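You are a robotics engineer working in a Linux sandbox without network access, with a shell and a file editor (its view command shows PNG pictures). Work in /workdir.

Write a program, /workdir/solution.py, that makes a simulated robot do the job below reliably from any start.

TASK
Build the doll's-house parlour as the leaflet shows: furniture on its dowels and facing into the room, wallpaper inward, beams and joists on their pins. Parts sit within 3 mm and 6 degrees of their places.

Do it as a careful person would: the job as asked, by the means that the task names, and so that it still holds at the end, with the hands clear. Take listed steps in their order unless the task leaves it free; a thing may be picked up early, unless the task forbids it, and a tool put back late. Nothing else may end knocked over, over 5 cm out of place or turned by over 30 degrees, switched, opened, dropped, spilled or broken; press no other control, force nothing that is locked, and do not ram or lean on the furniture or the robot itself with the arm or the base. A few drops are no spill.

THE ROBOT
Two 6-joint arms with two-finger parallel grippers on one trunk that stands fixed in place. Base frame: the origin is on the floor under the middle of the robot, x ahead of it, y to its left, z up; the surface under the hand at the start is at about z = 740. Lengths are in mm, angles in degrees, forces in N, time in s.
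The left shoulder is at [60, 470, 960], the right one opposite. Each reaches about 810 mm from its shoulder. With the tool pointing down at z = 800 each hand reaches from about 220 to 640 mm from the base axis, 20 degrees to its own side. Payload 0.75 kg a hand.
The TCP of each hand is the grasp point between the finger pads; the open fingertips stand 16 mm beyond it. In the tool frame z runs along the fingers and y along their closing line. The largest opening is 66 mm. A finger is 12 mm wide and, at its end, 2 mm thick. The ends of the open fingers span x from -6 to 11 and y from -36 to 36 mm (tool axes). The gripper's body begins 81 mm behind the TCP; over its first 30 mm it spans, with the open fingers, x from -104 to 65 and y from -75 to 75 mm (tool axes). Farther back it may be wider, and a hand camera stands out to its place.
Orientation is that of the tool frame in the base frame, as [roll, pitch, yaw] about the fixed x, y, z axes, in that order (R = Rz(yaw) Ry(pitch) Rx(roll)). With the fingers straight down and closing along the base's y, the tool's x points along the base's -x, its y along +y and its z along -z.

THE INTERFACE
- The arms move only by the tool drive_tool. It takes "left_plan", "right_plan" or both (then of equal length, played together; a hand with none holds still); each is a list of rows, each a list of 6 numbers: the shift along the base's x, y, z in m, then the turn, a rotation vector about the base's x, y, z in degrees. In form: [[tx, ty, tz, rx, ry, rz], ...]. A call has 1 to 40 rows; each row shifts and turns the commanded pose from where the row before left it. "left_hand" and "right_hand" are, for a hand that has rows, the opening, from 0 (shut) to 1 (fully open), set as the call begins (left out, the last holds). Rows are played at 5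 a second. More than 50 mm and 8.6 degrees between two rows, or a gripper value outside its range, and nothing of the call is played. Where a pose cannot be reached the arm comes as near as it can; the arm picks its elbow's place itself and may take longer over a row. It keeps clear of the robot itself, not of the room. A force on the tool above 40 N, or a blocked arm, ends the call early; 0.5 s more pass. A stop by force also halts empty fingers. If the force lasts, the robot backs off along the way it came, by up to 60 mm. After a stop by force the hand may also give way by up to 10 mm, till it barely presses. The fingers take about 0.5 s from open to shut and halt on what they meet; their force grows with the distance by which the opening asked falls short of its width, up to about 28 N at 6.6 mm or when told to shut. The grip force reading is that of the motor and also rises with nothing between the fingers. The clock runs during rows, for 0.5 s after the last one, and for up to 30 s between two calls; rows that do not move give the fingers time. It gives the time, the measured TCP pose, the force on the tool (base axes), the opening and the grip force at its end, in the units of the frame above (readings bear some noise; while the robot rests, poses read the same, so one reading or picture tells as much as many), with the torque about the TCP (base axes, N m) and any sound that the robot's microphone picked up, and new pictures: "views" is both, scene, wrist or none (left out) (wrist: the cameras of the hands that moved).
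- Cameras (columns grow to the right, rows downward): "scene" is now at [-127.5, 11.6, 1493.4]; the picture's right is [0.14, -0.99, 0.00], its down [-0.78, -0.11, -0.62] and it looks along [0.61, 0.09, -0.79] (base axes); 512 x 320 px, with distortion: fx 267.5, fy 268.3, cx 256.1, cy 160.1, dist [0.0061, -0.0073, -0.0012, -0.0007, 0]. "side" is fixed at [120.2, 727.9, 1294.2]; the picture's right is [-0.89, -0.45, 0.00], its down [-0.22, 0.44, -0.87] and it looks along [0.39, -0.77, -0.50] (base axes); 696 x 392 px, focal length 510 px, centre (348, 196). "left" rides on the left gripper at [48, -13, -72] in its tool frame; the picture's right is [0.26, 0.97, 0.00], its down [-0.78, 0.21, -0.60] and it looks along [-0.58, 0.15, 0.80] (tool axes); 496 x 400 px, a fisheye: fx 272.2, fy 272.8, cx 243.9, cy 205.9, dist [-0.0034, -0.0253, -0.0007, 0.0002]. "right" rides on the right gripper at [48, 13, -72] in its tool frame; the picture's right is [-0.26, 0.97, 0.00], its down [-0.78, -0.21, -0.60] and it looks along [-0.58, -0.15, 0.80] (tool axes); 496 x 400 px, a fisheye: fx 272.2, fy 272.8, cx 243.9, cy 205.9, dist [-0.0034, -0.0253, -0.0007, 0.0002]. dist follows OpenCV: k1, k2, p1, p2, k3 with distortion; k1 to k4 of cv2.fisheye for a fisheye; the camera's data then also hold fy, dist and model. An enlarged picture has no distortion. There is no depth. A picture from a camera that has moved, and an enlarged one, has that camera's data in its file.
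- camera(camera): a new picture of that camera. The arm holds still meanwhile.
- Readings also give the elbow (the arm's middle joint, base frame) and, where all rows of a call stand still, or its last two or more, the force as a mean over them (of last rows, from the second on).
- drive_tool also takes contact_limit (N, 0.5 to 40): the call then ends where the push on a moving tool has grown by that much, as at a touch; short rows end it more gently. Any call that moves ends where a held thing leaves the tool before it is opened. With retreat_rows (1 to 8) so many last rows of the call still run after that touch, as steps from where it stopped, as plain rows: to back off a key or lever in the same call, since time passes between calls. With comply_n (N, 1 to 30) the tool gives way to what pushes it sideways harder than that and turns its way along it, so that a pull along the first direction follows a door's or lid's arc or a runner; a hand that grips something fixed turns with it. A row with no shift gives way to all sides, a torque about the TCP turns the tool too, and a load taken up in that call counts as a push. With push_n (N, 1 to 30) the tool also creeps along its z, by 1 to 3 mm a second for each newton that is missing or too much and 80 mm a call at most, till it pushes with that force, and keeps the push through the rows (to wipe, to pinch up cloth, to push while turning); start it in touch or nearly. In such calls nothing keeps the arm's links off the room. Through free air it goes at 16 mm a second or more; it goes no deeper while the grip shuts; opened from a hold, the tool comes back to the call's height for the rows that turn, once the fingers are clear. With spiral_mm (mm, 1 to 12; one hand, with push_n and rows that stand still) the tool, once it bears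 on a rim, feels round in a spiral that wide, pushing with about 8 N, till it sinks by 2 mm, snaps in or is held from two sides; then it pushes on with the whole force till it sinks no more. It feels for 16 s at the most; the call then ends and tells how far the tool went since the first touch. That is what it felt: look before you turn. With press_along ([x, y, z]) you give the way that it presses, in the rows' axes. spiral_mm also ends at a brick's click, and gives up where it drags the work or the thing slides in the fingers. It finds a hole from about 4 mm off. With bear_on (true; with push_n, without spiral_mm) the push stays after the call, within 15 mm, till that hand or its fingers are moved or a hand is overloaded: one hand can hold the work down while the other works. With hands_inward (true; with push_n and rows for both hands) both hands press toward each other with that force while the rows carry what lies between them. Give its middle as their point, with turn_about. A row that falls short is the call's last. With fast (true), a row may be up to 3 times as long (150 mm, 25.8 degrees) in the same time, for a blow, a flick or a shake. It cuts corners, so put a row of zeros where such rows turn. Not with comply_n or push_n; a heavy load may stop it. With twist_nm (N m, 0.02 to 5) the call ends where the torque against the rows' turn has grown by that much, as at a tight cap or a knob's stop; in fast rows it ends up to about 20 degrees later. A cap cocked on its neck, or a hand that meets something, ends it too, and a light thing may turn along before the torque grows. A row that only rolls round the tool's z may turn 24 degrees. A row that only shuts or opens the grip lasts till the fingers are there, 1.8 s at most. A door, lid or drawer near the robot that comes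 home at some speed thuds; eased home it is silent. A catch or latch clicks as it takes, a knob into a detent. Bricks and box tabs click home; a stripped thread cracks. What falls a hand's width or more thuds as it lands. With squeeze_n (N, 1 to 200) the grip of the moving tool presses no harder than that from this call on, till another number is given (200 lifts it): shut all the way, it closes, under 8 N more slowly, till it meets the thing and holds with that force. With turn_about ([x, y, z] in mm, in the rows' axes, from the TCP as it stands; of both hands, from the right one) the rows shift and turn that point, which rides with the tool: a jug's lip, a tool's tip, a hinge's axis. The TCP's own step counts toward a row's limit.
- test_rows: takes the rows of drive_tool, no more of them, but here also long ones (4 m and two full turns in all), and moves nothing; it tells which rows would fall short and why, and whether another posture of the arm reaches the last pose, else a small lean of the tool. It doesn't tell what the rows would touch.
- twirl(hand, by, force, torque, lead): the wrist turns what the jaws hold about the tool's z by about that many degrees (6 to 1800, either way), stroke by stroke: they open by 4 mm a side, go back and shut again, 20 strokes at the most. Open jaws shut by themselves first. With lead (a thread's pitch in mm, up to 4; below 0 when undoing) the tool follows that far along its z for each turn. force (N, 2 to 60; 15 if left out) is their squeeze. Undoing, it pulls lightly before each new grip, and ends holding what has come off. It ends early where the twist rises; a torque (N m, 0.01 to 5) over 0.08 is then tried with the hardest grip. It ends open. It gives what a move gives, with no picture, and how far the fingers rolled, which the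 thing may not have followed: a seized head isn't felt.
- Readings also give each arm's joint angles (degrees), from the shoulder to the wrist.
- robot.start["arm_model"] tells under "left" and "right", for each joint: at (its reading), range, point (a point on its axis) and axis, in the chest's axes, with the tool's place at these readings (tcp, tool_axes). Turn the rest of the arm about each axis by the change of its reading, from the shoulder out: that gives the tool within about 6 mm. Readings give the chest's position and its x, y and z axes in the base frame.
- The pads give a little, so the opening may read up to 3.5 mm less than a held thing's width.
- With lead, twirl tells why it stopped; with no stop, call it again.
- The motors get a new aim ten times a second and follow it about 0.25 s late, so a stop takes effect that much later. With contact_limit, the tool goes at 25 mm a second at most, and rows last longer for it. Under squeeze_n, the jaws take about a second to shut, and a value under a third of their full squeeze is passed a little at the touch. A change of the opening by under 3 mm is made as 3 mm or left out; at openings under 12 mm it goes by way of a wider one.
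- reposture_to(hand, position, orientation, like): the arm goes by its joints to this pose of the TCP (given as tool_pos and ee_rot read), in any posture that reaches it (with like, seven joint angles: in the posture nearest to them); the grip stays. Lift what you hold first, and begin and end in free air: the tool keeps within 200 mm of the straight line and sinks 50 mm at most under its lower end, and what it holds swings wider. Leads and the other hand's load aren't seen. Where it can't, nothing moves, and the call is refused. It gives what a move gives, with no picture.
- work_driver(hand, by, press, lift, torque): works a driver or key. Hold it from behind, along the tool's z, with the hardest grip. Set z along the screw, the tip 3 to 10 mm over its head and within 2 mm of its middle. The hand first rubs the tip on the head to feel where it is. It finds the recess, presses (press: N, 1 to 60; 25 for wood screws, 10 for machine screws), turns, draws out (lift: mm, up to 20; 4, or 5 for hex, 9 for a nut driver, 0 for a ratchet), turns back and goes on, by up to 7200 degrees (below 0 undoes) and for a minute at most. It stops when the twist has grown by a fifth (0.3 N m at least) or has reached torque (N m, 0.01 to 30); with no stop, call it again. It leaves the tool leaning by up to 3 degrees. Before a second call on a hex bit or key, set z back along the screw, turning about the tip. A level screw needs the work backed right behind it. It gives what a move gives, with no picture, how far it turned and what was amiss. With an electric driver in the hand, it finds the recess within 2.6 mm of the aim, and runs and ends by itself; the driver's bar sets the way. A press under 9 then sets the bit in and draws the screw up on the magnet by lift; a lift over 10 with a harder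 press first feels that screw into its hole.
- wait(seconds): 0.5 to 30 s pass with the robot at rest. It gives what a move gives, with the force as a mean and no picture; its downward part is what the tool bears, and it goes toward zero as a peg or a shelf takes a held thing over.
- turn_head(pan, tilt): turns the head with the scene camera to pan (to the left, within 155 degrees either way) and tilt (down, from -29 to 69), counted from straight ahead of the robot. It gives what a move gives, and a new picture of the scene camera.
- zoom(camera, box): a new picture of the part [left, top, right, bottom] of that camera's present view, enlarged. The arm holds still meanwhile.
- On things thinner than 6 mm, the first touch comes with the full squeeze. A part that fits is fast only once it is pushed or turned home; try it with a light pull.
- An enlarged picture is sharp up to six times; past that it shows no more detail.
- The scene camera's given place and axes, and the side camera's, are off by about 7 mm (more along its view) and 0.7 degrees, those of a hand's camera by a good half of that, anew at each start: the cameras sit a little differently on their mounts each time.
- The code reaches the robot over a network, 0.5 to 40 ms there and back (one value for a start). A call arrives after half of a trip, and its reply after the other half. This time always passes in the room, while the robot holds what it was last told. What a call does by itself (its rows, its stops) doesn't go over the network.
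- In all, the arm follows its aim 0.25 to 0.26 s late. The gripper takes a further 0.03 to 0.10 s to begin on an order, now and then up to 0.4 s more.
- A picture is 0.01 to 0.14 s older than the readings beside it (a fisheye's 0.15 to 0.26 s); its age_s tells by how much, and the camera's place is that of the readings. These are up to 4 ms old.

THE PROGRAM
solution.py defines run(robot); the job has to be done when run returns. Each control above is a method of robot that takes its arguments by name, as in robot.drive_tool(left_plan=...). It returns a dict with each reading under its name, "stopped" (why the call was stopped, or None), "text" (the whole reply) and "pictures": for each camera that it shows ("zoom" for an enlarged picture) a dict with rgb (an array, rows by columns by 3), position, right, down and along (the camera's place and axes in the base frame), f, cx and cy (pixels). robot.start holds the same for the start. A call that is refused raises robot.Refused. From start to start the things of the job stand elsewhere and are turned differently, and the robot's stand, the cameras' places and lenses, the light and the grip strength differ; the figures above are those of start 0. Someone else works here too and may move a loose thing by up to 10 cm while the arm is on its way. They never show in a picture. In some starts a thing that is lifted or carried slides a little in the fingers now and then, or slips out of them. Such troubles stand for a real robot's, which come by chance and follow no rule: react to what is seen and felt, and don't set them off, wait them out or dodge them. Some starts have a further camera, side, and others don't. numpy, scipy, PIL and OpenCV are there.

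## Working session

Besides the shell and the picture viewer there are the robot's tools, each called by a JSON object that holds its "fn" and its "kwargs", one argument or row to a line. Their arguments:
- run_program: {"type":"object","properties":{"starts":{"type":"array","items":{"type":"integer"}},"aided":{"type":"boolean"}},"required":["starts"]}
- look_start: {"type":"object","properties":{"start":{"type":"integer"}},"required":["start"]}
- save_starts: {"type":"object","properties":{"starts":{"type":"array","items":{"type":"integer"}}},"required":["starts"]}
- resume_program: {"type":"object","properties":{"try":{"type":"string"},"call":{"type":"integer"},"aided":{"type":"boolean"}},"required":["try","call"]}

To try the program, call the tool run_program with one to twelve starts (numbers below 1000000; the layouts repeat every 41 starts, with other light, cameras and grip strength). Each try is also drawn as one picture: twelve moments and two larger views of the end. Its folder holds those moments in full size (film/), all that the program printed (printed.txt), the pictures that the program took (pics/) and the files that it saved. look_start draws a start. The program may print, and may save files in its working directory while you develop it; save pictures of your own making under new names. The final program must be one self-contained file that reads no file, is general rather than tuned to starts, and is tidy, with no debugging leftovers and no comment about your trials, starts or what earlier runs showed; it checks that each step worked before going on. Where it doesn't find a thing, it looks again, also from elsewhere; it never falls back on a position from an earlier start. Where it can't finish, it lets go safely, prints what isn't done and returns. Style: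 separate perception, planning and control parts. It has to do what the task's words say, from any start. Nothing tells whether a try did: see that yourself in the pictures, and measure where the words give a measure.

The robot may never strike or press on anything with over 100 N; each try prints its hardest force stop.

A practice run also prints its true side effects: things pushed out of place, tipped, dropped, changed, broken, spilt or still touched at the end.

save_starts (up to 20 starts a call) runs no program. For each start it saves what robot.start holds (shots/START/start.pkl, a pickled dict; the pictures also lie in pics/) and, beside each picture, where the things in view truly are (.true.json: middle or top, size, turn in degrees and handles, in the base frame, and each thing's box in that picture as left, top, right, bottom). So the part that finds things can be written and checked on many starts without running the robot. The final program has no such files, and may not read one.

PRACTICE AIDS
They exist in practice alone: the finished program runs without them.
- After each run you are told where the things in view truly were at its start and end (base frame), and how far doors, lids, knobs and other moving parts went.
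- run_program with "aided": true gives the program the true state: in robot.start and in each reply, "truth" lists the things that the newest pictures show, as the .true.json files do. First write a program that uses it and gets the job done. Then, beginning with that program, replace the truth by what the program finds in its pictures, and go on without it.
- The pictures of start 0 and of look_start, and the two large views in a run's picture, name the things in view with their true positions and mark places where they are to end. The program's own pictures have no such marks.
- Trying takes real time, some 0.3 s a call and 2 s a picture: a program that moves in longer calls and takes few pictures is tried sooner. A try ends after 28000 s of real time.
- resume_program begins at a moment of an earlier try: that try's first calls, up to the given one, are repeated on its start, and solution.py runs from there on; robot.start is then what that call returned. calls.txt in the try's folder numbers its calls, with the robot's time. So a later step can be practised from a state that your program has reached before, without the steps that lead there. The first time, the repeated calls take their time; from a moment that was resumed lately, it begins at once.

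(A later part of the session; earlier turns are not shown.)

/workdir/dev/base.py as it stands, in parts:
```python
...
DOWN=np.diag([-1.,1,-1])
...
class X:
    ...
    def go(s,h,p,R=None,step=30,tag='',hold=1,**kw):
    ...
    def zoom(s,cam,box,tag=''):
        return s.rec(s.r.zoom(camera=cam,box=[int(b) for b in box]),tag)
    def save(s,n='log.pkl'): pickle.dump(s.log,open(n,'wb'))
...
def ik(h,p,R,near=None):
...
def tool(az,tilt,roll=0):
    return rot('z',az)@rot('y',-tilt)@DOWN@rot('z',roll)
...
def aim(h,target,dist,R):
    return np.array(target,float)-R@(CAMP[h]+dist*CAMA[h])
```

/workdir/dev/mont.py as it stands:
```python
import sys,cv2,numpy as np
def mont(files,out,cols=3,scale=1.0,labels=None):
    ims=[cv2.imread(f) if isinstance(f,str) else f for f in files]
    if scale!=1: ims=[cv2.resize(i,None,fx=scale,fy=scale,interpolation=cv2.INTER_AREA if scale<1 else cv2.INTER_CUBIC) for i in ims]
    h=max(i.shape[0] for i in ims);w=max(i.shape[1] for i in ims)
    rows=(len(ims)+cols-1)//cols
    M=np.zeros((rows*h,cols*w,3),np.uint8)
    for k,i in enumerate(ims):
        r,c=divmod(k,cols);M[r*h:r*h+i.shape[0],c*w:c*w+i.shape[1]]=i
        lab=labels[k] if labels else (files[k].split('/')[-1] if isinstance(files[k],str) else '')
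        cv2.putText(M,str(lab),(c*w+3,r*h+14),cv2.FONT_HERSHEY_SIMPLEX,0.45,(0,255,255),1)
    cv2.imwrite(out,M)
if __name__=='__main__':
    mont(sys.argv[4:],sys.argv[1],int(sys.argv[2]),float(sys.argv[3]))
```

View /workdir/v/m.png

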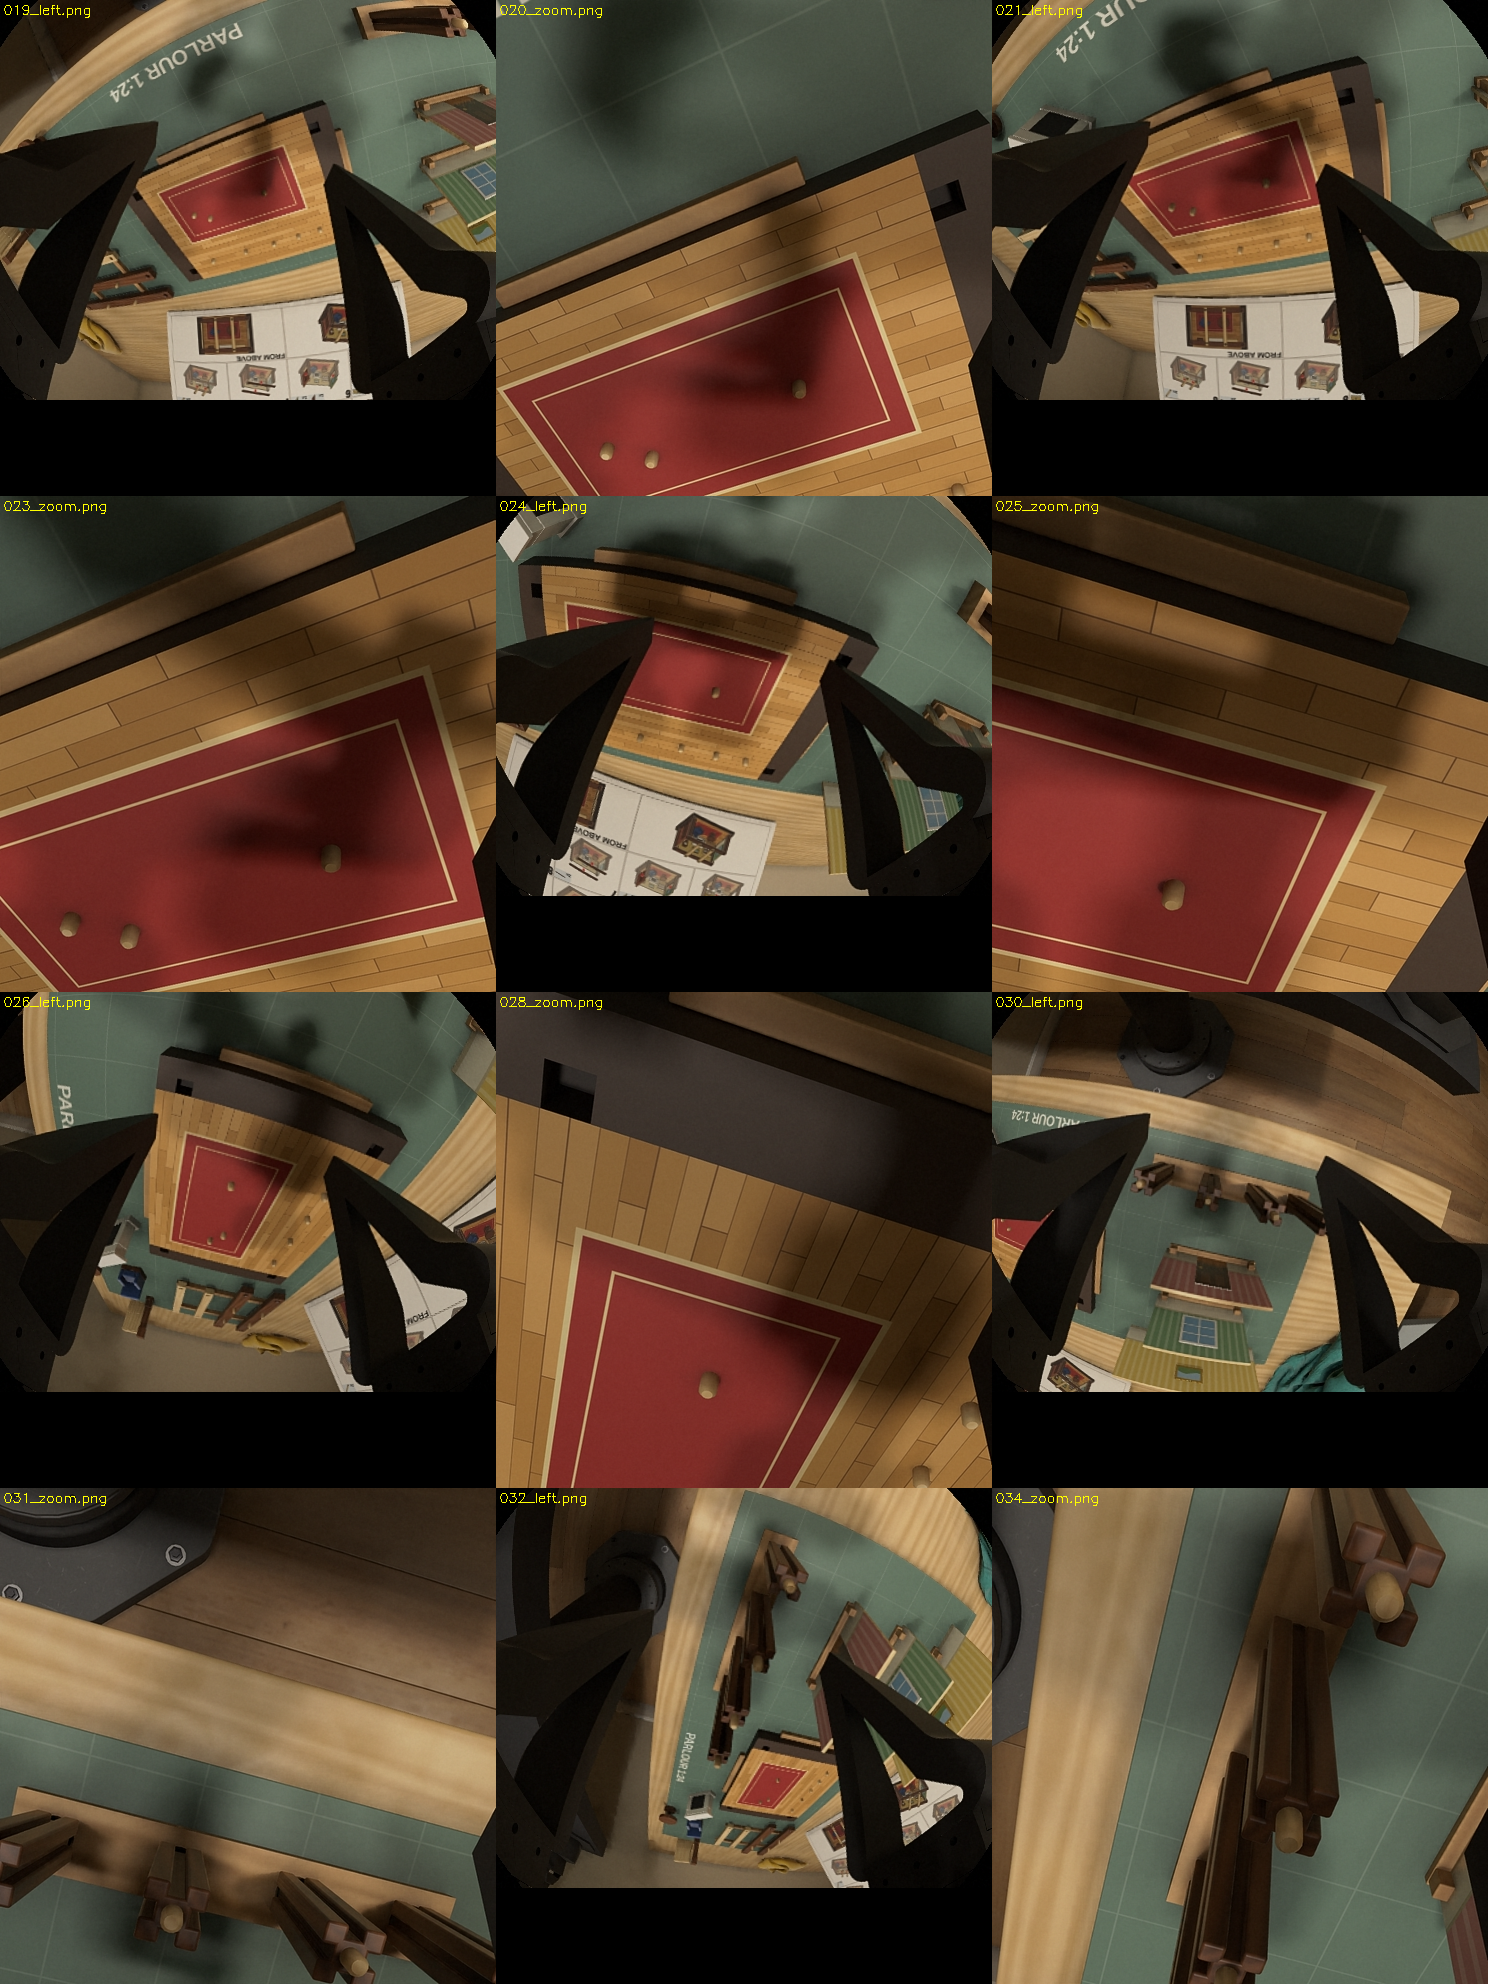

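View /workdir/v/m2.png

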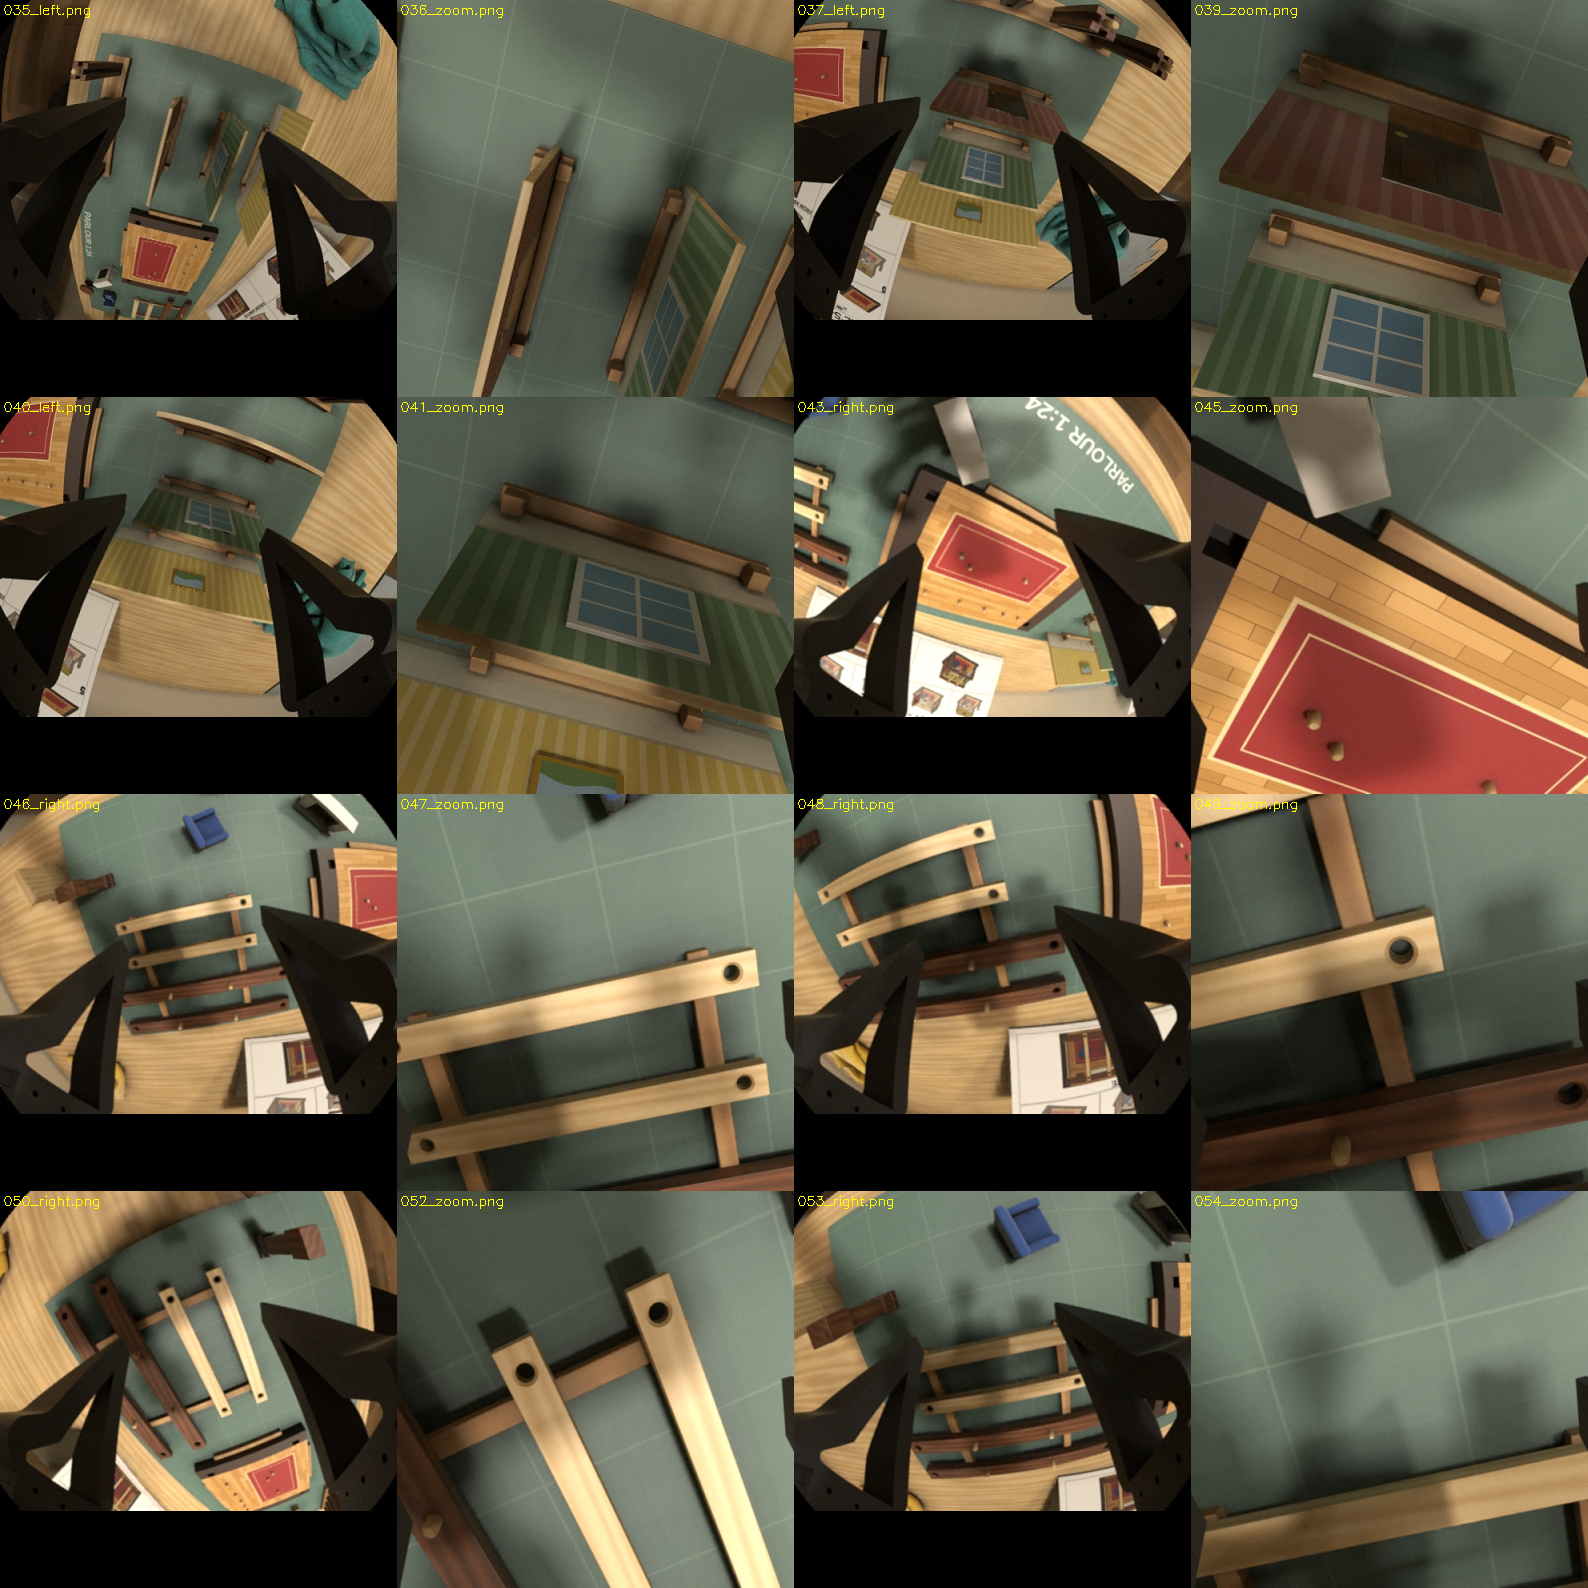

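```bash
cd /workdir; cat > dev/util.py <<'E'
import numpy as np,cv2,pickle
np.set_printoptions(precision=2,suppress=True,linewidth=170)
def load(run): 
    import glob
    return pickle.load(open(glob.glob(f'/workdir/runs/{run:03d}_*/log.pkl')[0],'rb'))
def camR(p):
    R=np.array([p['right'],p['down'],p['along']],float).T
    u,_,v=np.linalg.svd(R);return u@v
def proj(p,X,R=None,t=None):
    R=camR(p) if R is None else R; t=p['position'] if t is None else t
    c=(np.asarray(X,float)-t)@R
    f=p['f'];fy=p.get('fy',f)
    if p.get('model')=='fisheye':
        r=np.hypot(c[...,0],c[...,1])+1e-9;th=np.arctan2(r,c[...,2]);k=p['dist']
        s=th*(1+k[0]*th**2+k[1]*th**4+k[2]*th**6+k[3]*th**8)/r
        x,y=c[...,0]*s,c[...,1]*s
    else:
        x,y=c[...,0]/c[...,2],c[...,1]/c[...,2]
        if 'dist' in p:
            k=p['dist'];r2=x*x+y*y;s=1+k[0]*r2+k[1]*r2*r2+k[4]*r2**3
            x,y=x*s+2*k[2]*x*y+k[3]*(r2+2*x*x),y*s+k[2]*(r2+2*y*y)+2*k[3]*x*y
    return np.stack([f*x+p['cx'],fy*y+p['cy']],-1)
def rect(p,org,u,v,ur,vr,s=3,R=None,t=None,tick=10,lab=50):
    """image columns run along u from ur[0] to ur[1], rows along v"""
    U=np.linspace(ur[0],ur[1],int(abs(ur[1]-ur[0])*s)+1);V=np.linspace(vr[0],vr[1],int(abs(vr[1]-vr[0])*s)+1)
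    X=np.array(org,float)+U[None,:,None]*np.array(u,float)+V[:,None,None]*np.array(v,float)
    m=proj(p,X,R,t).astype(np.float32)
    im=cv2.remap(p['rgb'][...,::-1].copy(),m[...,0],m[...,1],cv2.INTER_CUBIC)
    for a in range(int(np.ceil(min(ur)/tick))*tick,int(max(ur))+1,tick):
        c=int(round(abs(a-ur[0])*s));cv2.line(im,(c,0),(c,10 if a%lab==0 else 5),(0,255,255),1)
        if a%lab==0: cv2.putText(im,str(a),(c-12,22),0,0.4,(0,255,255),1)
    for a in range(int(np.ceil(min(vr)/tick))*tick,int(max(vr))+1,tick):
        c=int(round(abs(a-vr[0])*s));cv2.line(im,(0,c),(10 if a%lab==0 else 5,c),(0,255,255),1)
        if a%lab==0: cv2.putText(im,str(a),(12,c+4),0,0.4,(0,255,255),1)
    return im
def pics(L):
    out=[]
    for d in L:
        for k,p in d['pictures'].items(): out.append((d['tag'],k,p,d))
    return out
E
python3 - <<'E'
import sys;sys.path.insert(0,'/workdir/dev')
from util import *
from mont import mont
P=pics(load(6))
print([(i,t,k) for i,(t,k,p,d) in enumerate(P)])
a=rect(P[7][2],[0,0,750],[0,1,0],[1,0,0],(460,-440),(740,330),1.6)
b=rect(P[1][2],[0,0,764],[0,1,0],[1,0,0],(160,-120),(660,450),3.5)
mont([a,b],'/workdir/v/m.png',1)
E
```

```text
[(0, 'head', 'scene'), (1, 'scene', 'zoom'), (2, 'scene', 'zoom'), (3, 'scene', 'zoom'), (4, 'scene', 'zoom'), (5, 'scene', 'zoom'), (6, 'scene', 'zoom'), (7, 'scene', 'zoom'), (8, 'side', 'zoom'), (9, 'side', 'zoom'), (10, 'side', 'zoom'), (11, 'side', 'zoom'), (12, 'side', 'zoom'), (13, 'side', 'zoom'), (14, 'side', 'zoom'), (15, 'fl0', 'left'), (16, 'fl0z', 'zoom'), (17, 'fl1', 'left'), (18, 'fl1z', 'zoom'), (19, 'fl2', 'left'), (20, 'fl2z', 'zoom'), (21, 'fl3', 'left'), (22, 'fl3z', 'zoom'), (23, 'po0', 'left'), (24, 'po0z', 'zoom'), (25, 'po1', 'left'), (26, 'po1z', 'zoom'), (27, 'wa0', 'left'), (28, 'wa0z',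 'zoom'), (29, 'wa1', 'left'), (30, 'wa1z', 'zoom'), (31, 'wa2', 'left'), (32, 'wa2z', 'zoom'), (33, 'fr0', 'right'), (34, 'fr0z', 'zoom'), (35, 'be0', 'right'), (36, 'be0z', 'zoom'), (37, 'be1', 'right'), (38, 'be1z', 'zoom'), (39, 'be2', 'right'), (40, 'be2z', 'zoom'), (41, 'be3', 'right'), (42, 'be3z', 'zoom')]
```

View /workdir/v/m.png

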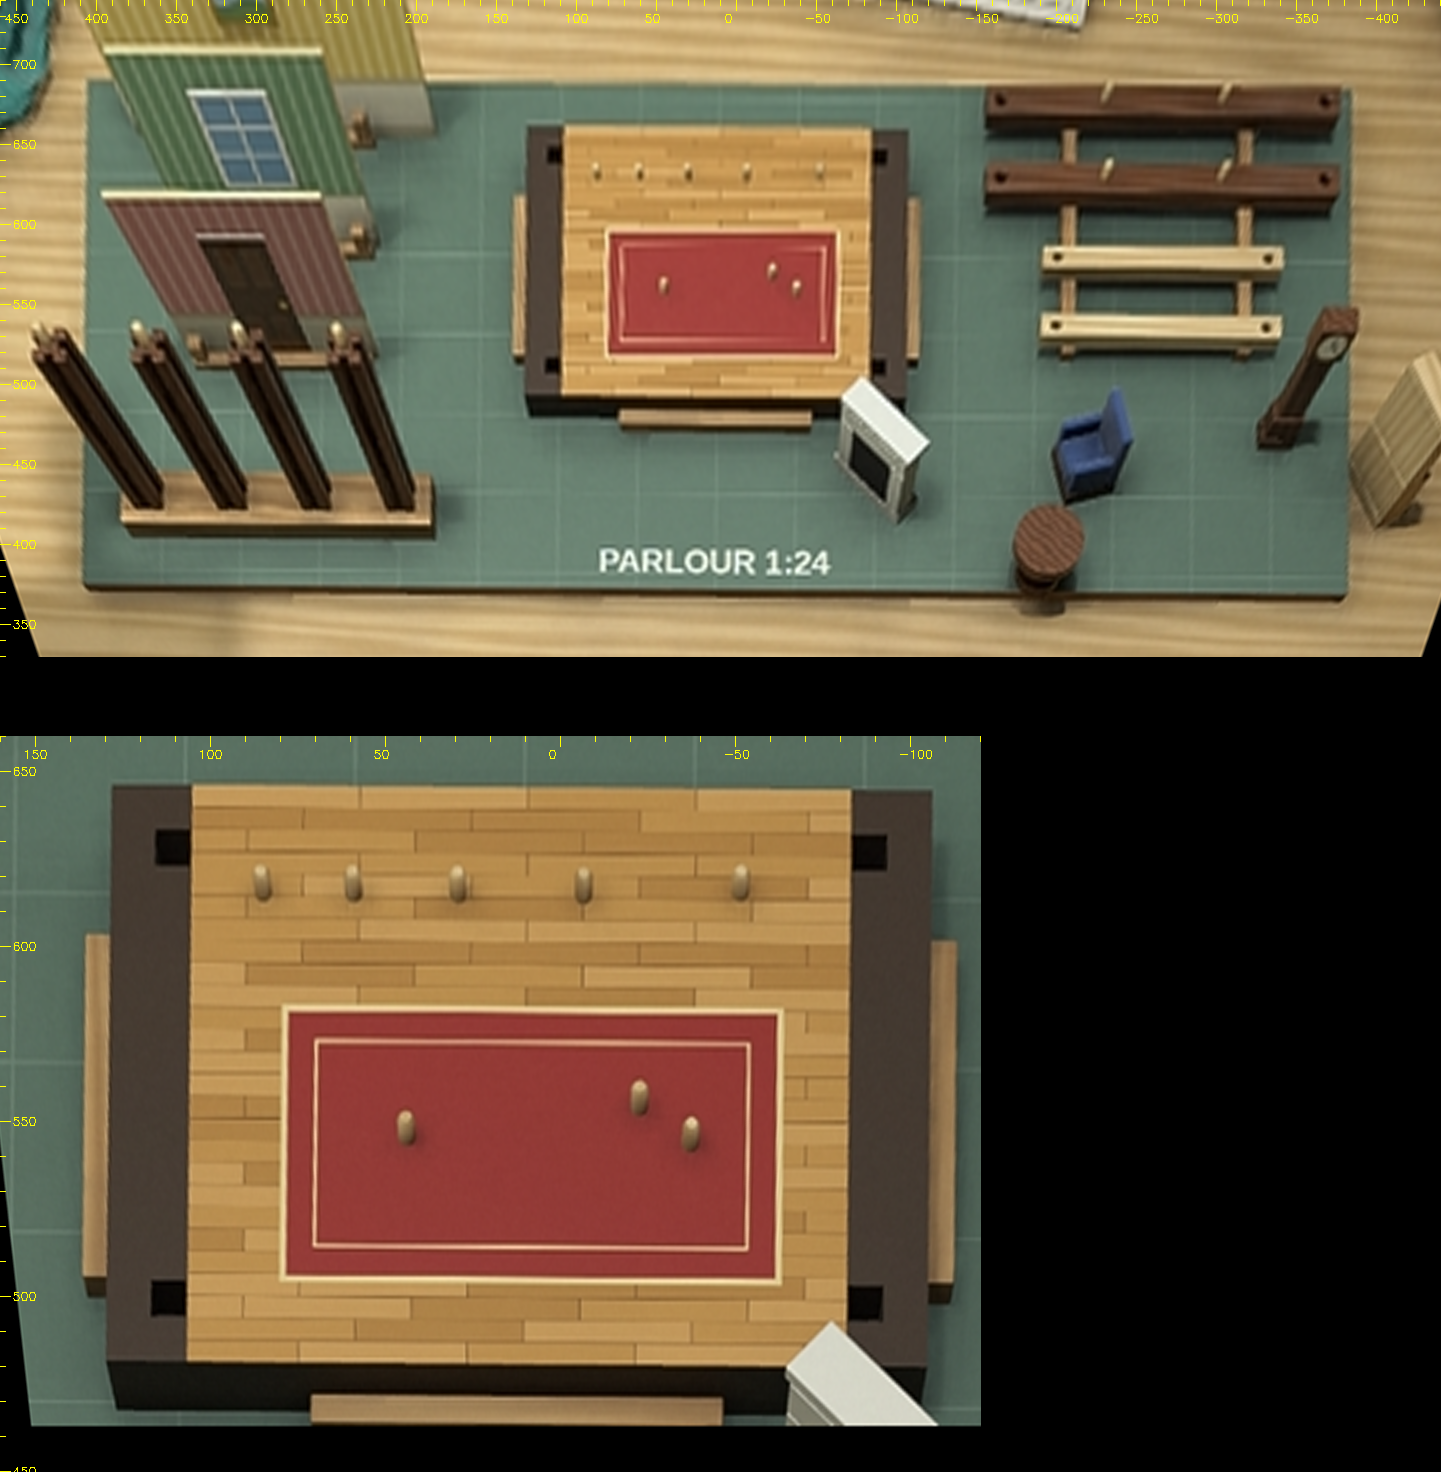

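```bash
mkdir -p /workdir/src; cd /workdir; cat > src/00_head.py <<'E'
"""Build the doll's-house parlour with two arms.

The file has four parts: geometry and models, perception, planning and control.
Lengths are in mm and angles in degrees; a pose is a 4 x 4 matrix.
"""
import itertools

import cv2
import numpy as np
from scipy.ndimage import gaussian_filter1d, maximum_filter1d
from scipy.spatial import ConvexHull
from scipy.spatial.transform import Rotation

# ======================================================================================
# Geometry
# ======================================================================================

X, Y, Z = np.eye(3)


def unit(v):
    v = np.asarray(v, float)
    return v / np.maximum(np.linalg.norm(v, axis=-1, keepdims=True), 1e-12)


def turn(vector):
    """Rotation matrix of a rotation vector in degrees."""
    return cv2.Rodrigues(np.radians(np.asarray(vector, float)))[0]


def turn_vector(matrix):
    return Rotation.from_matrix(matrix[:3, :3]).as_rotvec(degrees=True)


def pose(position=(0, 0, 0), rotation=None):
    T = np.eye(4)
    T[:3, 3] = position
    if rotation is not None:
        T[:3, :3] = rotation
    return T


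def upright(x, y, z, yaw):
    return pose((x, y, z), turn(yaw * Z))


def inverse(T):
    return pose(-T[:3, :3].T @ T[:3, 3], T[:3, :3].T)


def apply(T, points):
    return np.asarray(points, float) @ T[:3, :3].T + T[:3, 3]


def shifted(T, by):
    return pose(T[:3, 3] + by, T[:3, :3])


def motion(twist, pivot):
    """The rigid motion that turns by twist[3:] about pivot and shifts by twist[:3]."""
    R = turn(twist[3:])
    return pose(pivot + twist[:3] - R @ pivot, R)


def twist_of(M, pivot):
    return np.r_[apply(M, pivot) - pivot, turn_vector(M)]


def gap(A, B):
    """Shift and turn, in the outer frame, that lead from pose A to pose B."""
    return np.r_[B[:3, 3] - A[:3, 3], turn_vector(B[:3, :3] @ A[:3, :3].T)]


def blend(A, B, share):
    step = gap(A, B) * share
    return pose(A[:3, 3] + step[:3], turn(step[3:]) @ A[:3, :3])


def yaw_of(T):
    return np.degrees(np.arctan2(T[1, 0], T[0, 0]))


def lean_of(T):
    return np.degrees(np.arccos(np.clip(T[2, 2], -1, 1)))


def wrap(angle):
    return (angle + 180) % 360 - 180


class Solid:
    """A convex piece of one colour. Trust says how well its edges match the real thing."""

    def __init__(self, points, colour, trust=1.0):
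        self.points, self.colour, self.trust = np.asarray(points, float), colour, trust


def box(xs, ys, zs, colour, trust=1.0):
    return Solid(list(itertools.product(xs, ys, zs)), colour, trust)


def lathe(x, y, profile, colour, trust=1.0, sides=12):
    """A round piece about an upright axis; profile lists (radius, height)."""
    a = np.arange(sides) * 2 * np.pi / sides
    grow = 2 / (1 + np.cos(np.pi / sides))
    return Solid([(x + grow * r * np.cos(t), y + grow * r * np.sin(t), z)
                  for r, z in profile for t in a], colour, trust)


def moved(solid, T):
    return Solid(apply(T, solid.points), solid.colour, solid.trust)


class Shape:
    """Convex solids and printed lines, laid out for ray casting and edge sampling."""

    def __init__(self, solids, lines=()):
        self.solids, self.lines = solids, np.array(lines, float).reshape(-1, 2, 3)
        self.points = np.vstack([s.points for s in solids])
        planes, owner, edges, first = [], [], [], 0
        for index, solid in enumerate(solids):
            hull = ConvexHull(solid.points)
            alike = np.abs(hull.equations[:, None] - hull.equations).max(-1) < 1e-5
            kept, face = np.unique(alike.argmax(1), return_inverse=True)
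            for a, neighbours in enumerate(hull.neighbors):
                for k, b in enumerate(neighbours):
                    if face[a] < face[b]:
                        ends = np.delete(hull.simplices[a], k) + first
                        edges.append((*ends, face[a] + len(owner), face[b] + len(owner)))
            planes.append(hull.equations[kept])
            owner += [index] * len(kept)
            first += len(solid.points)
        self.planes, self.owner, self.edges = np.vstack(planes), np.array(owner), np.array(edges)
        normals = self.planes[:, :3]
        self.creased = (normals[self.edges[:, 2]] * normals[self.edges[:, 3]]).sum(1) < 0.6
        self.colours = np.array([solids[i].colour for i in owner], float)
        self.trust = np.array([solids[i].trust for i in owner])
        self.low, self.high = self.points.min(0), self.points.max(0)
        self.middle = (self.low + self.high) / 2
        self.radius = np.linalg.norm(self.points - self.middle, axis=1).max()

    def cast(self, origin, rays):
        """For rays from one origin: one over the distance to the first hit (0: none), and its face."""
        height = self.planes[:, :3] @ origin + self.planes[:, 3]
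        height[np.abs(height) < 1e-6] = 1e-6
        outside = np.bincount(self.owner, height > 0) > 0
        front = np.flatnonzero(height > 0)
        back = np.flatnonzero((height < 0) & outside[self.owner])
        if not len(front):
            return np.zeros(len(rays)), np.zeros(len(rays), int)
        slopes = (-self.planes[:, :3] / height[:, None]).astype(np.float32)
        rays = rays.T.astype(np.float32)
        entries = slopes[front] @ rays
        starts = np.flatnonzero(np.diff(self.owner[front], prepend=-1))
        enter = np.minimum.reduceat(entries, starts)
        leave = np.maximum.reduceat(slopes[back] @ rays,
                                    np.flatnonzero(np.diff(self.owner[back], prepend=-1)))
        enter[(enter <= leave) | (enter < 0)] = 0
        solid = np.flatnonzero(outside)[enter.argmax(0)]
        entries[self.owner[front][:, None] != solid] = np.inf
        return enter.max(0), front[entries.argmin(0)]


class Body:
    """A shape at a pose."""

    def __init__(self, name, shape, at=None):
        self.name, self.shape, self.pose = name, shape, np.eye(4) if at is None else at

    @property
    def middle(self):
        return apply(self.pose, self.shape.middle)
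E
cat > src/20_vision.py <<'E'


# ======================================================================================
# Perception: pictures, and fitting models to their edges
# ======================================================================================

class View:
    """One picture with its lens, and the camera's pose."""

    def __init__(self, picture):
        axes = np.array([picture["right"], picture["down"], picture["along"]], float).T
        u, _, v = np.linalg.svd(axes)
        self.read_pose = pose(picture["position"], u @ v)
        self.pose = self.read_pose.copy()
        self.focal = np.array([picture["f"], picture.get("fy", picture["f"])], float)
        self.centre = np.array([picture["cx"], picture["cy"]], float)
        self.lens = np.array(picture.get("dist", np.zeros(5)), float)
        self.fisheye = picture.get("model") == "fisheye"
        self.rgb = np.asarray(picture["rgb"], np.float32)
        self.size = np.array(self.rgb.shape[1::-1])

    def _bend(self, xy):
        """Lens distortion of ideal picture coordinates."""
        k, r2 = self.lens, (xy ** 2).sum(-1, keepdims=True)
        if self.fisheye:
            return xy * (1 + r2 * (k[0] + r2 * (k[1] + r2 * (k[2] + r2 * k[3]))))
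        slant = k[[3, 2]]
        return (xy * (1 + r2 * (k[0] + r2 * (k[1] + r2 * k[4])))
                + 2 * xy * (xy @ slant)[..., None] + r2 * slant)

    def project(self, points):
        """Pixels of points; those behind the camera come out far outside the picture."""
        p = (np.asarray(points, float) - self.pose[:3, 3]) @ self.pose[:3, :3]
        r = np.hypot(p[..., :1], p[..., 1:2]) + 1e-9
        angle = np.arctan2(r, p[..., 2:])
        limit = 1.3 if self.fisheye or not self.lens.any() else 0.95
        xy = p[..., :2] / r * (angle if self.fisheye else np.tan(np.minimum(angle, limit)))
        return np.where(angle < limit, self._bend(xy) * self.focal + self.centre, -1e4)

    def rays(self, pixels):
        seen = (np.asarray(pixels, float) - self.centre) / self.focal
        xy = seen.copy()
        for _ in range(8 if self.lens.any() else 0):
            xy += seen - self._bend(xy)
        if self.fisheye:
            angle = np.linalg.norm(xy, axis=-1, keepdims=True) + 1e-9
            local = np.concatenate([xy / angle * np.sin(angle), np.cos(angle)], -1)
        else:
            local = unit(np.concatenate([xy, np.ones_like(xy[..., :1])], -1))
        return local @ self.pose[:3, :3].T

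    def inside(self, pixels, margin=4):
        ok = ((pixels > margin) & (pixels < self.size - 1 - margin)).all(-1)
        if self.fisheye:
            ok &= np.linalg.norm((pixels - self.centre) / self.focal, axis=-1) < 0.98
        return ok

    def sample(self, pixels, image=None):
        pixels = pixels.astype(np.float32)
        return cv2.remap(self.rgb if image is None else image, pixels[..., 0], pixels[..., 1],
                         cv2.INTER_LINEAR, borderMode=cv2.BORDER_REPLICATE)


class Hits:
    """What rays from one point meet first among some bodies."""

    def __init__(self, bodies, origin, rays):
        count = len(rays)
        nearness, self.trust = np.zeros(count), np.ones(count)
        self.body, self.face = np.full(count, -1), np.full(count, -1)
        self.normal, self.albedo = np.zeros((count, 3)), np.full((count, 3), np.nan)
        for index, body in enumerate(bodies):
            shape, R = body.shape, body.pose[:3, :3]
            towards = body.middle - origin
            reach = towards @ towards - shape.radius ** 2
            chosen = np.flatnonzero(rays @ towards > np.sqrt(reach)) if reach > 0 else np.arange(count)
            if not len(chosen):
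                continue
            near, face = shape.cast((origin - body.pose[:3, 3]) @ R, rays[chosen] @ R)
            first = near > nearness[chosen]
            chosen, face = chosen[first], face[first]
            nearness[chosen], self.body[chosen], self.face[chosen] = near[first], index, face
            self.normal[chosen] = shape.planes[face, :3] @ R.T
            self.albedo[chosen], self.trust[chosen] = shape.colours[face], shape.trust[face]
        self.distance = 1 / np.maximum(nearness, 1e-6)
        self.colour = self.albedo * (0.7 + 0.3 * self.normal[:, 2:])


def tone(rgb):
    """Brightness and two hue values, in which exposure, colour cast and shade are offsets."""
    mix = np.array([[0.35, 0.45, 0.2], [1, -1, 0], [0.5, 0.5, -1]], np.float32)
    return np.log(np.maximum(rgb, 0) + 12) @ mix.T


class Outline:
    """Points on the visible edges of some bodies, with how each edge should look in a view."""

    def __init__(self, view, bodies, others=(), spacing=4.0, most=1200):
        self.view, eye = view, view.pose[:3, 3]
        found = [self._candidates(index, body, spacing) for index, body in enumerate(bodies)]
        points, tangents, owner, trust, is_line, source = (np.concatenate(c) for c in zip(*found))
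        pixels = view.project(points)
        keep = np.flatnonzero(view.inside(pixels))
        keep = keep[np.unique(np.linspace(0, len(keep) - 1, min(len(keep), 3 * most)).astype(int))]
        points, tangents, pixels, is_line = points[keep], tangents[keep], pixels[keep], is_line[keep]
        along = unit(view.project(points + 0.05 * tangents) - pixels)
        across = along[:, ::-1] * (1, -1)
        offsets = np.array([-2.6, -0.5, 0.5, 2.6])
        rays = view.rays(pixels + offsets[:, None, None] * across)
        hits = Hits(list(bodies) + list(others), eye, rays.reshape(-1, 3))
        colour, normal = hits.colour.reshape(4, -1, 3), hits.normal.reshape(4, -1, 3)
        distance = np.linalg.norm(points - eye, axis=1)
        nearest = hits.distance.reshape(4, -1)
        slack = 1 + 4 * distance / view.focal[0]
        own = (hits.body.reshape(4, -1) == owner[keep]) & (np.abs(nearest - distance) < 3 * slack)
        visible = own[1:3].any(0) & (nearest[1:3].min(0) > distance - 3 * slack)
        blocked = (hits.trust.reshape(4, -1) == 0).any(0)
        tones = tone(colour)
        step = tones[2] - tones[1]
        unknown = np.isnan(step).any(1)
        differs = (unknown | (np.abs(step).max(1) > 0.06) | ((normal[1] * normal[2]).sum(1) < 0.6)
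                   | (np.abs(nearest[1] - nearest[2]) > 6 * slack))
        change = np.nan_to_num(np.abs(tones[[0, 3]] - tones[[1, 2]])).max((0, 2))
        crowded = change > 0.08 + 0.25 * np.nan_to_num(np.abs(step).max(1))
        good = np.flatnonzero(visible & ~blocked & np.where(is_line, ~differs & ~crowded, differs))
        good = good[np.unique(np.linspace(0, len(good) - 1, min(len(good), most)).astype(int))]
        self.points, self.pixels, self.across = points[good], pixels[good], across[good]
        self.step, self.is_line, self.distance = step[good], is_line[good], distance[good]
        self.owner, self.source = owner[keep][good], source[keep][good]
        self.trust = trust[keep][good] * np.where(crowded[good], 0.35, 1)
        self.gradient = (rays[2] - rays[1])[good]
        self.gradient /= (self.gradient ** 2).sum(1, keepdims=True) * self.distance[:, None]

    def _candidates(self, index, body, spacing):
        shape, view = body.shape, self.view
        eye = apply(inverse(body.pose), view.pose[:3, 3])
        facing = shape.planes[:, :3] @ eye + shape.planes[:, 3] > 0
        a, b = facing[shape.edges[:, 2]], facing[shape.edges[:, 3]]
        trust = shape.trust[shape.edges[:, 2]]
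        chosen = np.flatnonzero(((a != b) | (a & shape.creased)) & (trust > 0))
        ends = np.vstack([shape.points[shape.edges[chosen, :2]], shape.lines])
        trust = np.r_[trust[chosen], np.full(len(shape.lines), 0.6)]
        name = np.r_[chosen, -1 - np.arange(len(shape.lines))]
        run = ends[:, 1] - ends[:, 0]
        sweep = np.arccos(np.clip((unit(ends[:, 0] - eye) * unit(ends[:, 1] - eye)).sum(1), -1, 1))
        count = np.floor(sweep * view.focal[0] / spacing + name * 0.618 % 1).astype(int)
        edge = np.repeat(np.arange(len(ends)), count)
        share = (np.arange(len(edge)) - np.repeat(np.cumsum(count) - count, count) + 0.5) / count[edge]
        return (apply(body.pose, ends[edge, 0] + share[:, None] * run[edge]),
                unit(run[edge]) @ body.pose[:3, :3].T, np.full(len(edge), index), trust[edge],
                name[edge] < 0, np.c_[name[edge], share])

    def __len__(self):
        return len(self.points)

    def search(self, reach):
        """Score, for each point, the places across its edge where the picture may show that edge."""
        self.offsets = np.arange(-reach - 3, reach + 3.1, 0.5)
        grid = self.pixels[:, None] + self.offsets[:, None] * self.across[:, None]
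        along = self.across[:, None, ::-1] * (1, -1)
        rgb = sum(self.view.sample(grid + k * along) for k in (-1.3, 0, 1.3)) / 3
        tones = tone(gaussian_filter1d(rgb, 1.0, axis=1))
        before, after = np.roll(tones, 4, 1), np.roll(tones, -4, 1)
        jump, expected = after - before, self.step[:, None]
        size = np.linalg.norm(jump * (1, 1.5, 1), axis=2)
        spread = (0.4, 0.1, 0.14) + 0.35 * np.abs(expected) + 0.06 * np.abs(expected[..., :1])
        misfit = np.nan_to_num((((jump - 0.85 * expected) / spread) ** 2).sum(2), nan=1.5)
        score = size ** 2 / (size ** 2 + 0.012) * np.exp(-0.35 * misfit)
        slope = np.linalg.norm(gaussian_filter1d(rgb, 1.3, axis=1, order=1), axis=2)
        if self.is_line.any():
            light = rgb[self.is_line].sum(2)
            slope[self.is_line] = -gaussian_filter1d(light - light.mean(1, keepdims=True), 2.6, axis=1,
                                                     order=2, truncate=6)
            ridge = np.maximum(tones - np.maximum(np.roll(tones, 6, 1), np.roll(tones, -6, 1)), 0)
            ridge = ridge[self.is_line, :, 0]
            score[self.is_line] = ridge ** 2 / (ridge ** 2 + 0.0015)
        left, right = np.roll(slope, 1, 1), np.roll(slope, -1, 1)
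        peak = (slope > left) & (slope >= right) & (np.abs(self.offsets) <= reach)
        self.score = np.where(peak & self.view.inside(grid, 1), score, 0)
        self.place = self.offsets + 0.25 * (left - right) / np.minimum(left + right - 2 * slope, -1e-6)
        return self

    def jacobian(self, pivot):
        """Pixels that each point moves across its edge per mm and per degree about pivot."""
        return np.c_[self.gradient, np.radians(np.cross(self.points - pivot, self.gradient))]

    def match(self, predicted, width):
        """For each point: where its edge lies, near the predicted offset, and how surely."""
        weight = self.score * np.exp(-0.5 * ((self.place - predicted[:, None]) / width) ** 2)
        weight = weight ** 2
        total = weight.sum(1)
        return (weight * self.place).sum(1) / (total + 1e-12), total / (total + 0.06)

    def support(self, predicted, width):
        """How well the picture backs each row of predicted offsets."""
        blurred = maximum_filter1d(self.score, 2 * int(width) + 1, axis=1)
        blurred = gaussian_filter1d(blurred, max(width, 0.8), axis=1)
        blurred[:, [0, -1]] = 0
        index = np.clip(np.rint((predicted - self.offsets[0]) * 2), 0, len(self.offsets) - 1).astype(int)
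        return blurred[np.arange(len(self)), index] @ self.trust


class Fit:
    """A rigid motion about a pivot that brings model edges onto picture edges."""

    def __init__(self, outlines, pivot, prior, offset, widths, start=None):
        self.twist = np.zeros(6) if start is None else start
        J = np.vstack([o.jacobian(pivot) for o in outlines])
        trust = np.concatenate([o.trust for o in outlines])
        cuts = np.cumsum([len(o) for o in outlines])[:-1]
        for width in widths:
            matches = [o.match(p, width) for o, p in zip(outlines, np.split(J @ self.twist, cuts))]
            place, sure = (np.concatenate(c) for c in zip(*matches))
            weight = sure * trust / (1.5 * width ** 2)
            self.information = J.T @ (J * weight[:, None])
            self.twist = np.linalg.solve(self.information + prior, J.T @ (weight * place) - prior @ offset)
        self.covariance = np.linalg.inv(self.information + prior)
        self.residual, self.sure = place - J @ self.twist, sure
        self.count = float(sure @ trust)
        self.share = self.count / max(trust.sum(), 1e-6)
        self.pivot, self.motion = pivot, motion(self.twist, pivot)


def align(outline_of, move, pivot, covariance, rounds=4):
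    """Fit edges, given the covariance of the motion about pivot that may be needed.

    outline_of(spacing) gives the present outlines and move(M) shifts the model by M.
    Returns the last Fit, or None where too little of the model is in view.
    """
    prior, total, fit = np.linalg.inv(covariance), np.eye(4), None
    doubt, random = covariance, np.random.default_rng(0)
    for _ in range(rounds):
        outlines = [o for o in outline_of() if len(o) >= 8]
        if not outlines:
            return None
        jacobians = [o.jacobian(pivot) for o in outlines]
        J = np.vstack(jacobians)
        spread = np.percentile(np.sqrt(((J @ doubt) * J).sum(1)), 80)
        reach = int(np.clip(2.6 * spread + 2, 4, 48))
        for o in outlines:
            o.search(reach)
        offset = twist_of(total, pivot)
        starts, width = [np.zeros(6)], max(spread, 1.0)
        if spread > 1.5:
            starts, width = _likely_twists(outlines, jacobians, doubt, spread, random), 1.5 + spread / 12
        fits = [Fit(outlines, pivot, prior, offset, np.geomspace(width * 1.3, 0.7, 6), s) for s in starts]
        fit = max(fits, key=lambda f: f.count - 0.5 * (offset + f.twist) @ prior @ (offset + f.twist))
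        move(fit.motion)
        total = fit.motion @ total
        travel = np.percentile(np.abs(J @ fit.twist), 90)
        if travel < 0.7 and spread < 3:
            break
        doubt = doubt * min(1.0, (0.5 + 0.2 * travel) / max(spread, 1e-6)) ** 2
    fit.total = total
    return fit


def _likely_twists(outlines, jacobians, covariance, spread, random):
    """Search the motions that the covariance allows; returns the few best that differ."""
    root, J = np.linalg.cholesky(covariance), np.vstack(jacobians)
    units = random.normal(size=(int(np.clip(250 * spread, 500, 4000)), 6)) * 1.15
    units[0] = 0
    best = units[:1]
    for share, width in ((0.3, 0.3), (0.12, 0.18), (0.05, 0.08), (0, 0.05)):
        twists = units @ root.T
        value = sum(o.support((twists @ j.T).astype(np.float32), max(1.0, width * spread * 2))
                    for o, j in zip(outlines, jacobians)) - (units ** 2).sum(1)
        best = units[np.argsort(-value)[:40]]
        units = np.vstack([best, np.repeat(best, 15, 0) + share * random.normal(size=(600, 6))])
    kept = []
    for twist in best @ root.T:
        if all(np.std(J @ (twist - other)) > 1.5 for other in kept):
            kept.append(twist)
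    return kept[:4]


def spread_of(shift, angle):
    """Covariance of a motion from the deviations of its shifts and turns."""
    return np.diag(np.r_[np.broadcast_to(shift, 3), np.broadcast_to(angle, 3)].astype(float) ** 2)


def locate_camera(view, landmarks, others, covariance):
    """Correct view.pose by bodies whose poses are known."""
    pivot = view.pose[:3, 3].copy()

    def move(M):
        view.pose = inverse(M) @ view.pose

    return align(lambda: [Outline(view, landmarks, others)], move, pivot, covariance)


def locate_body(views, body, others, covariance, pivot=None):
    """Correct body.pose by views whose poses are known."""
    def move(M):
        body.pose = M @ body.pose

    return align(lambda: [Outline(v, [body], others, 3.0, 500) for v in views], move,
                 body.middle if pivot is None else pivot, covariance)
E
```

```text
(no output)
```

```bash
cd /workdir; python3 - <<'E'
s=open('src/20_vision.py').read()
s=s.replace("""        self.gradient = (rays[2] - rays[1])[good]
        self.gradient /= (self.gradient ** 2).sum(1, keepdims=True) * self.distance[:, None]
""","""        sheet = np.cross(rays[1], tangents)[good]
        self.gradient = sheet / ((sheet * (rays[2] - rays[1])[good]).sum(1) * self.distance + 1e-12)[:, None]
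""")
open('src/20_vision.py','w').write(s)
E
cat > dev/e3.py <<'E'
def run(robot):
    x=X(robot)
    x.go('right',[330,-450,1040],DOWN); x.go('left',[330,450,1040],DOWN)
    # fingers against the mat at several openings
    for h,p in (('left',[430,110,900]),('right',[400,-300,930])):
        x.go(h,p,DOWN)
        for o in (1,0.75,0.5,0.25,0.1,0,1):
            x.go(h,p,hold=4,views='wrist',tag='fing',**{h+'_hand':o})
            if o in(1,0.25): x.zoom(h,[130,80,370,280],'fingz')
    # left gripper seen from the side camera
    x.go('left',[400,300,1000],DOWN)
    for az in (27,-63,-153,117-360+180+90):
        x.go('left',[400,300,1000],tool(az,0),tag='g')
        x.zoom('side',[130,20,560,330],'grip')
    x.go('left',[330,450,1040],DOWN)
    def shot(h,target,dist,R,tag,zs=True):
        p=aim(h,target,dist,R); q=ik(h,p,R)
        if q is None or q[2]<20: print('skip',tag); return
        print(tag,np.round(q))
        p0,R0=x.cmd[h]
        x.go(h,[p0[0],p0[1],950],R0);x.go(h,[p[0],p[1],950],R)
        x.go(h,p,R,views='wrist',tag=tag,hold=2)
        if zs: x.zoom(h,[184,146,304,266],tag+'z')
    for az in (10,70,130,-60):
        shot('right',[436,-81,776],220,tool(az,5),'fire')
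    for az in (10,100,160,-70):
        shot('right',[444,-211,772],230,tool(az,5),'chair')
    for az in (10,90,160,-70):
        shot('right',[455,-365,785],270,tool(az,10),'dress')
    shot('right',[380,-183,766],200,tool(60,20),'table')
    x.go('right',[400,-300,1000],DOWN)
    x.save()
E
cat dev/base.py dev/e3.py > solution.py
python3 - <<'E'
import sys;sys.path.insert(0,'/workdir/dev')
from util import *
from mont import mont
P=pics(load(6))
mont([P[i][2]['rgb'][...,::-1] for i in (8,9,12,14)],'/workdir/v/m.png',2)
E
```

```text
(no output)
```

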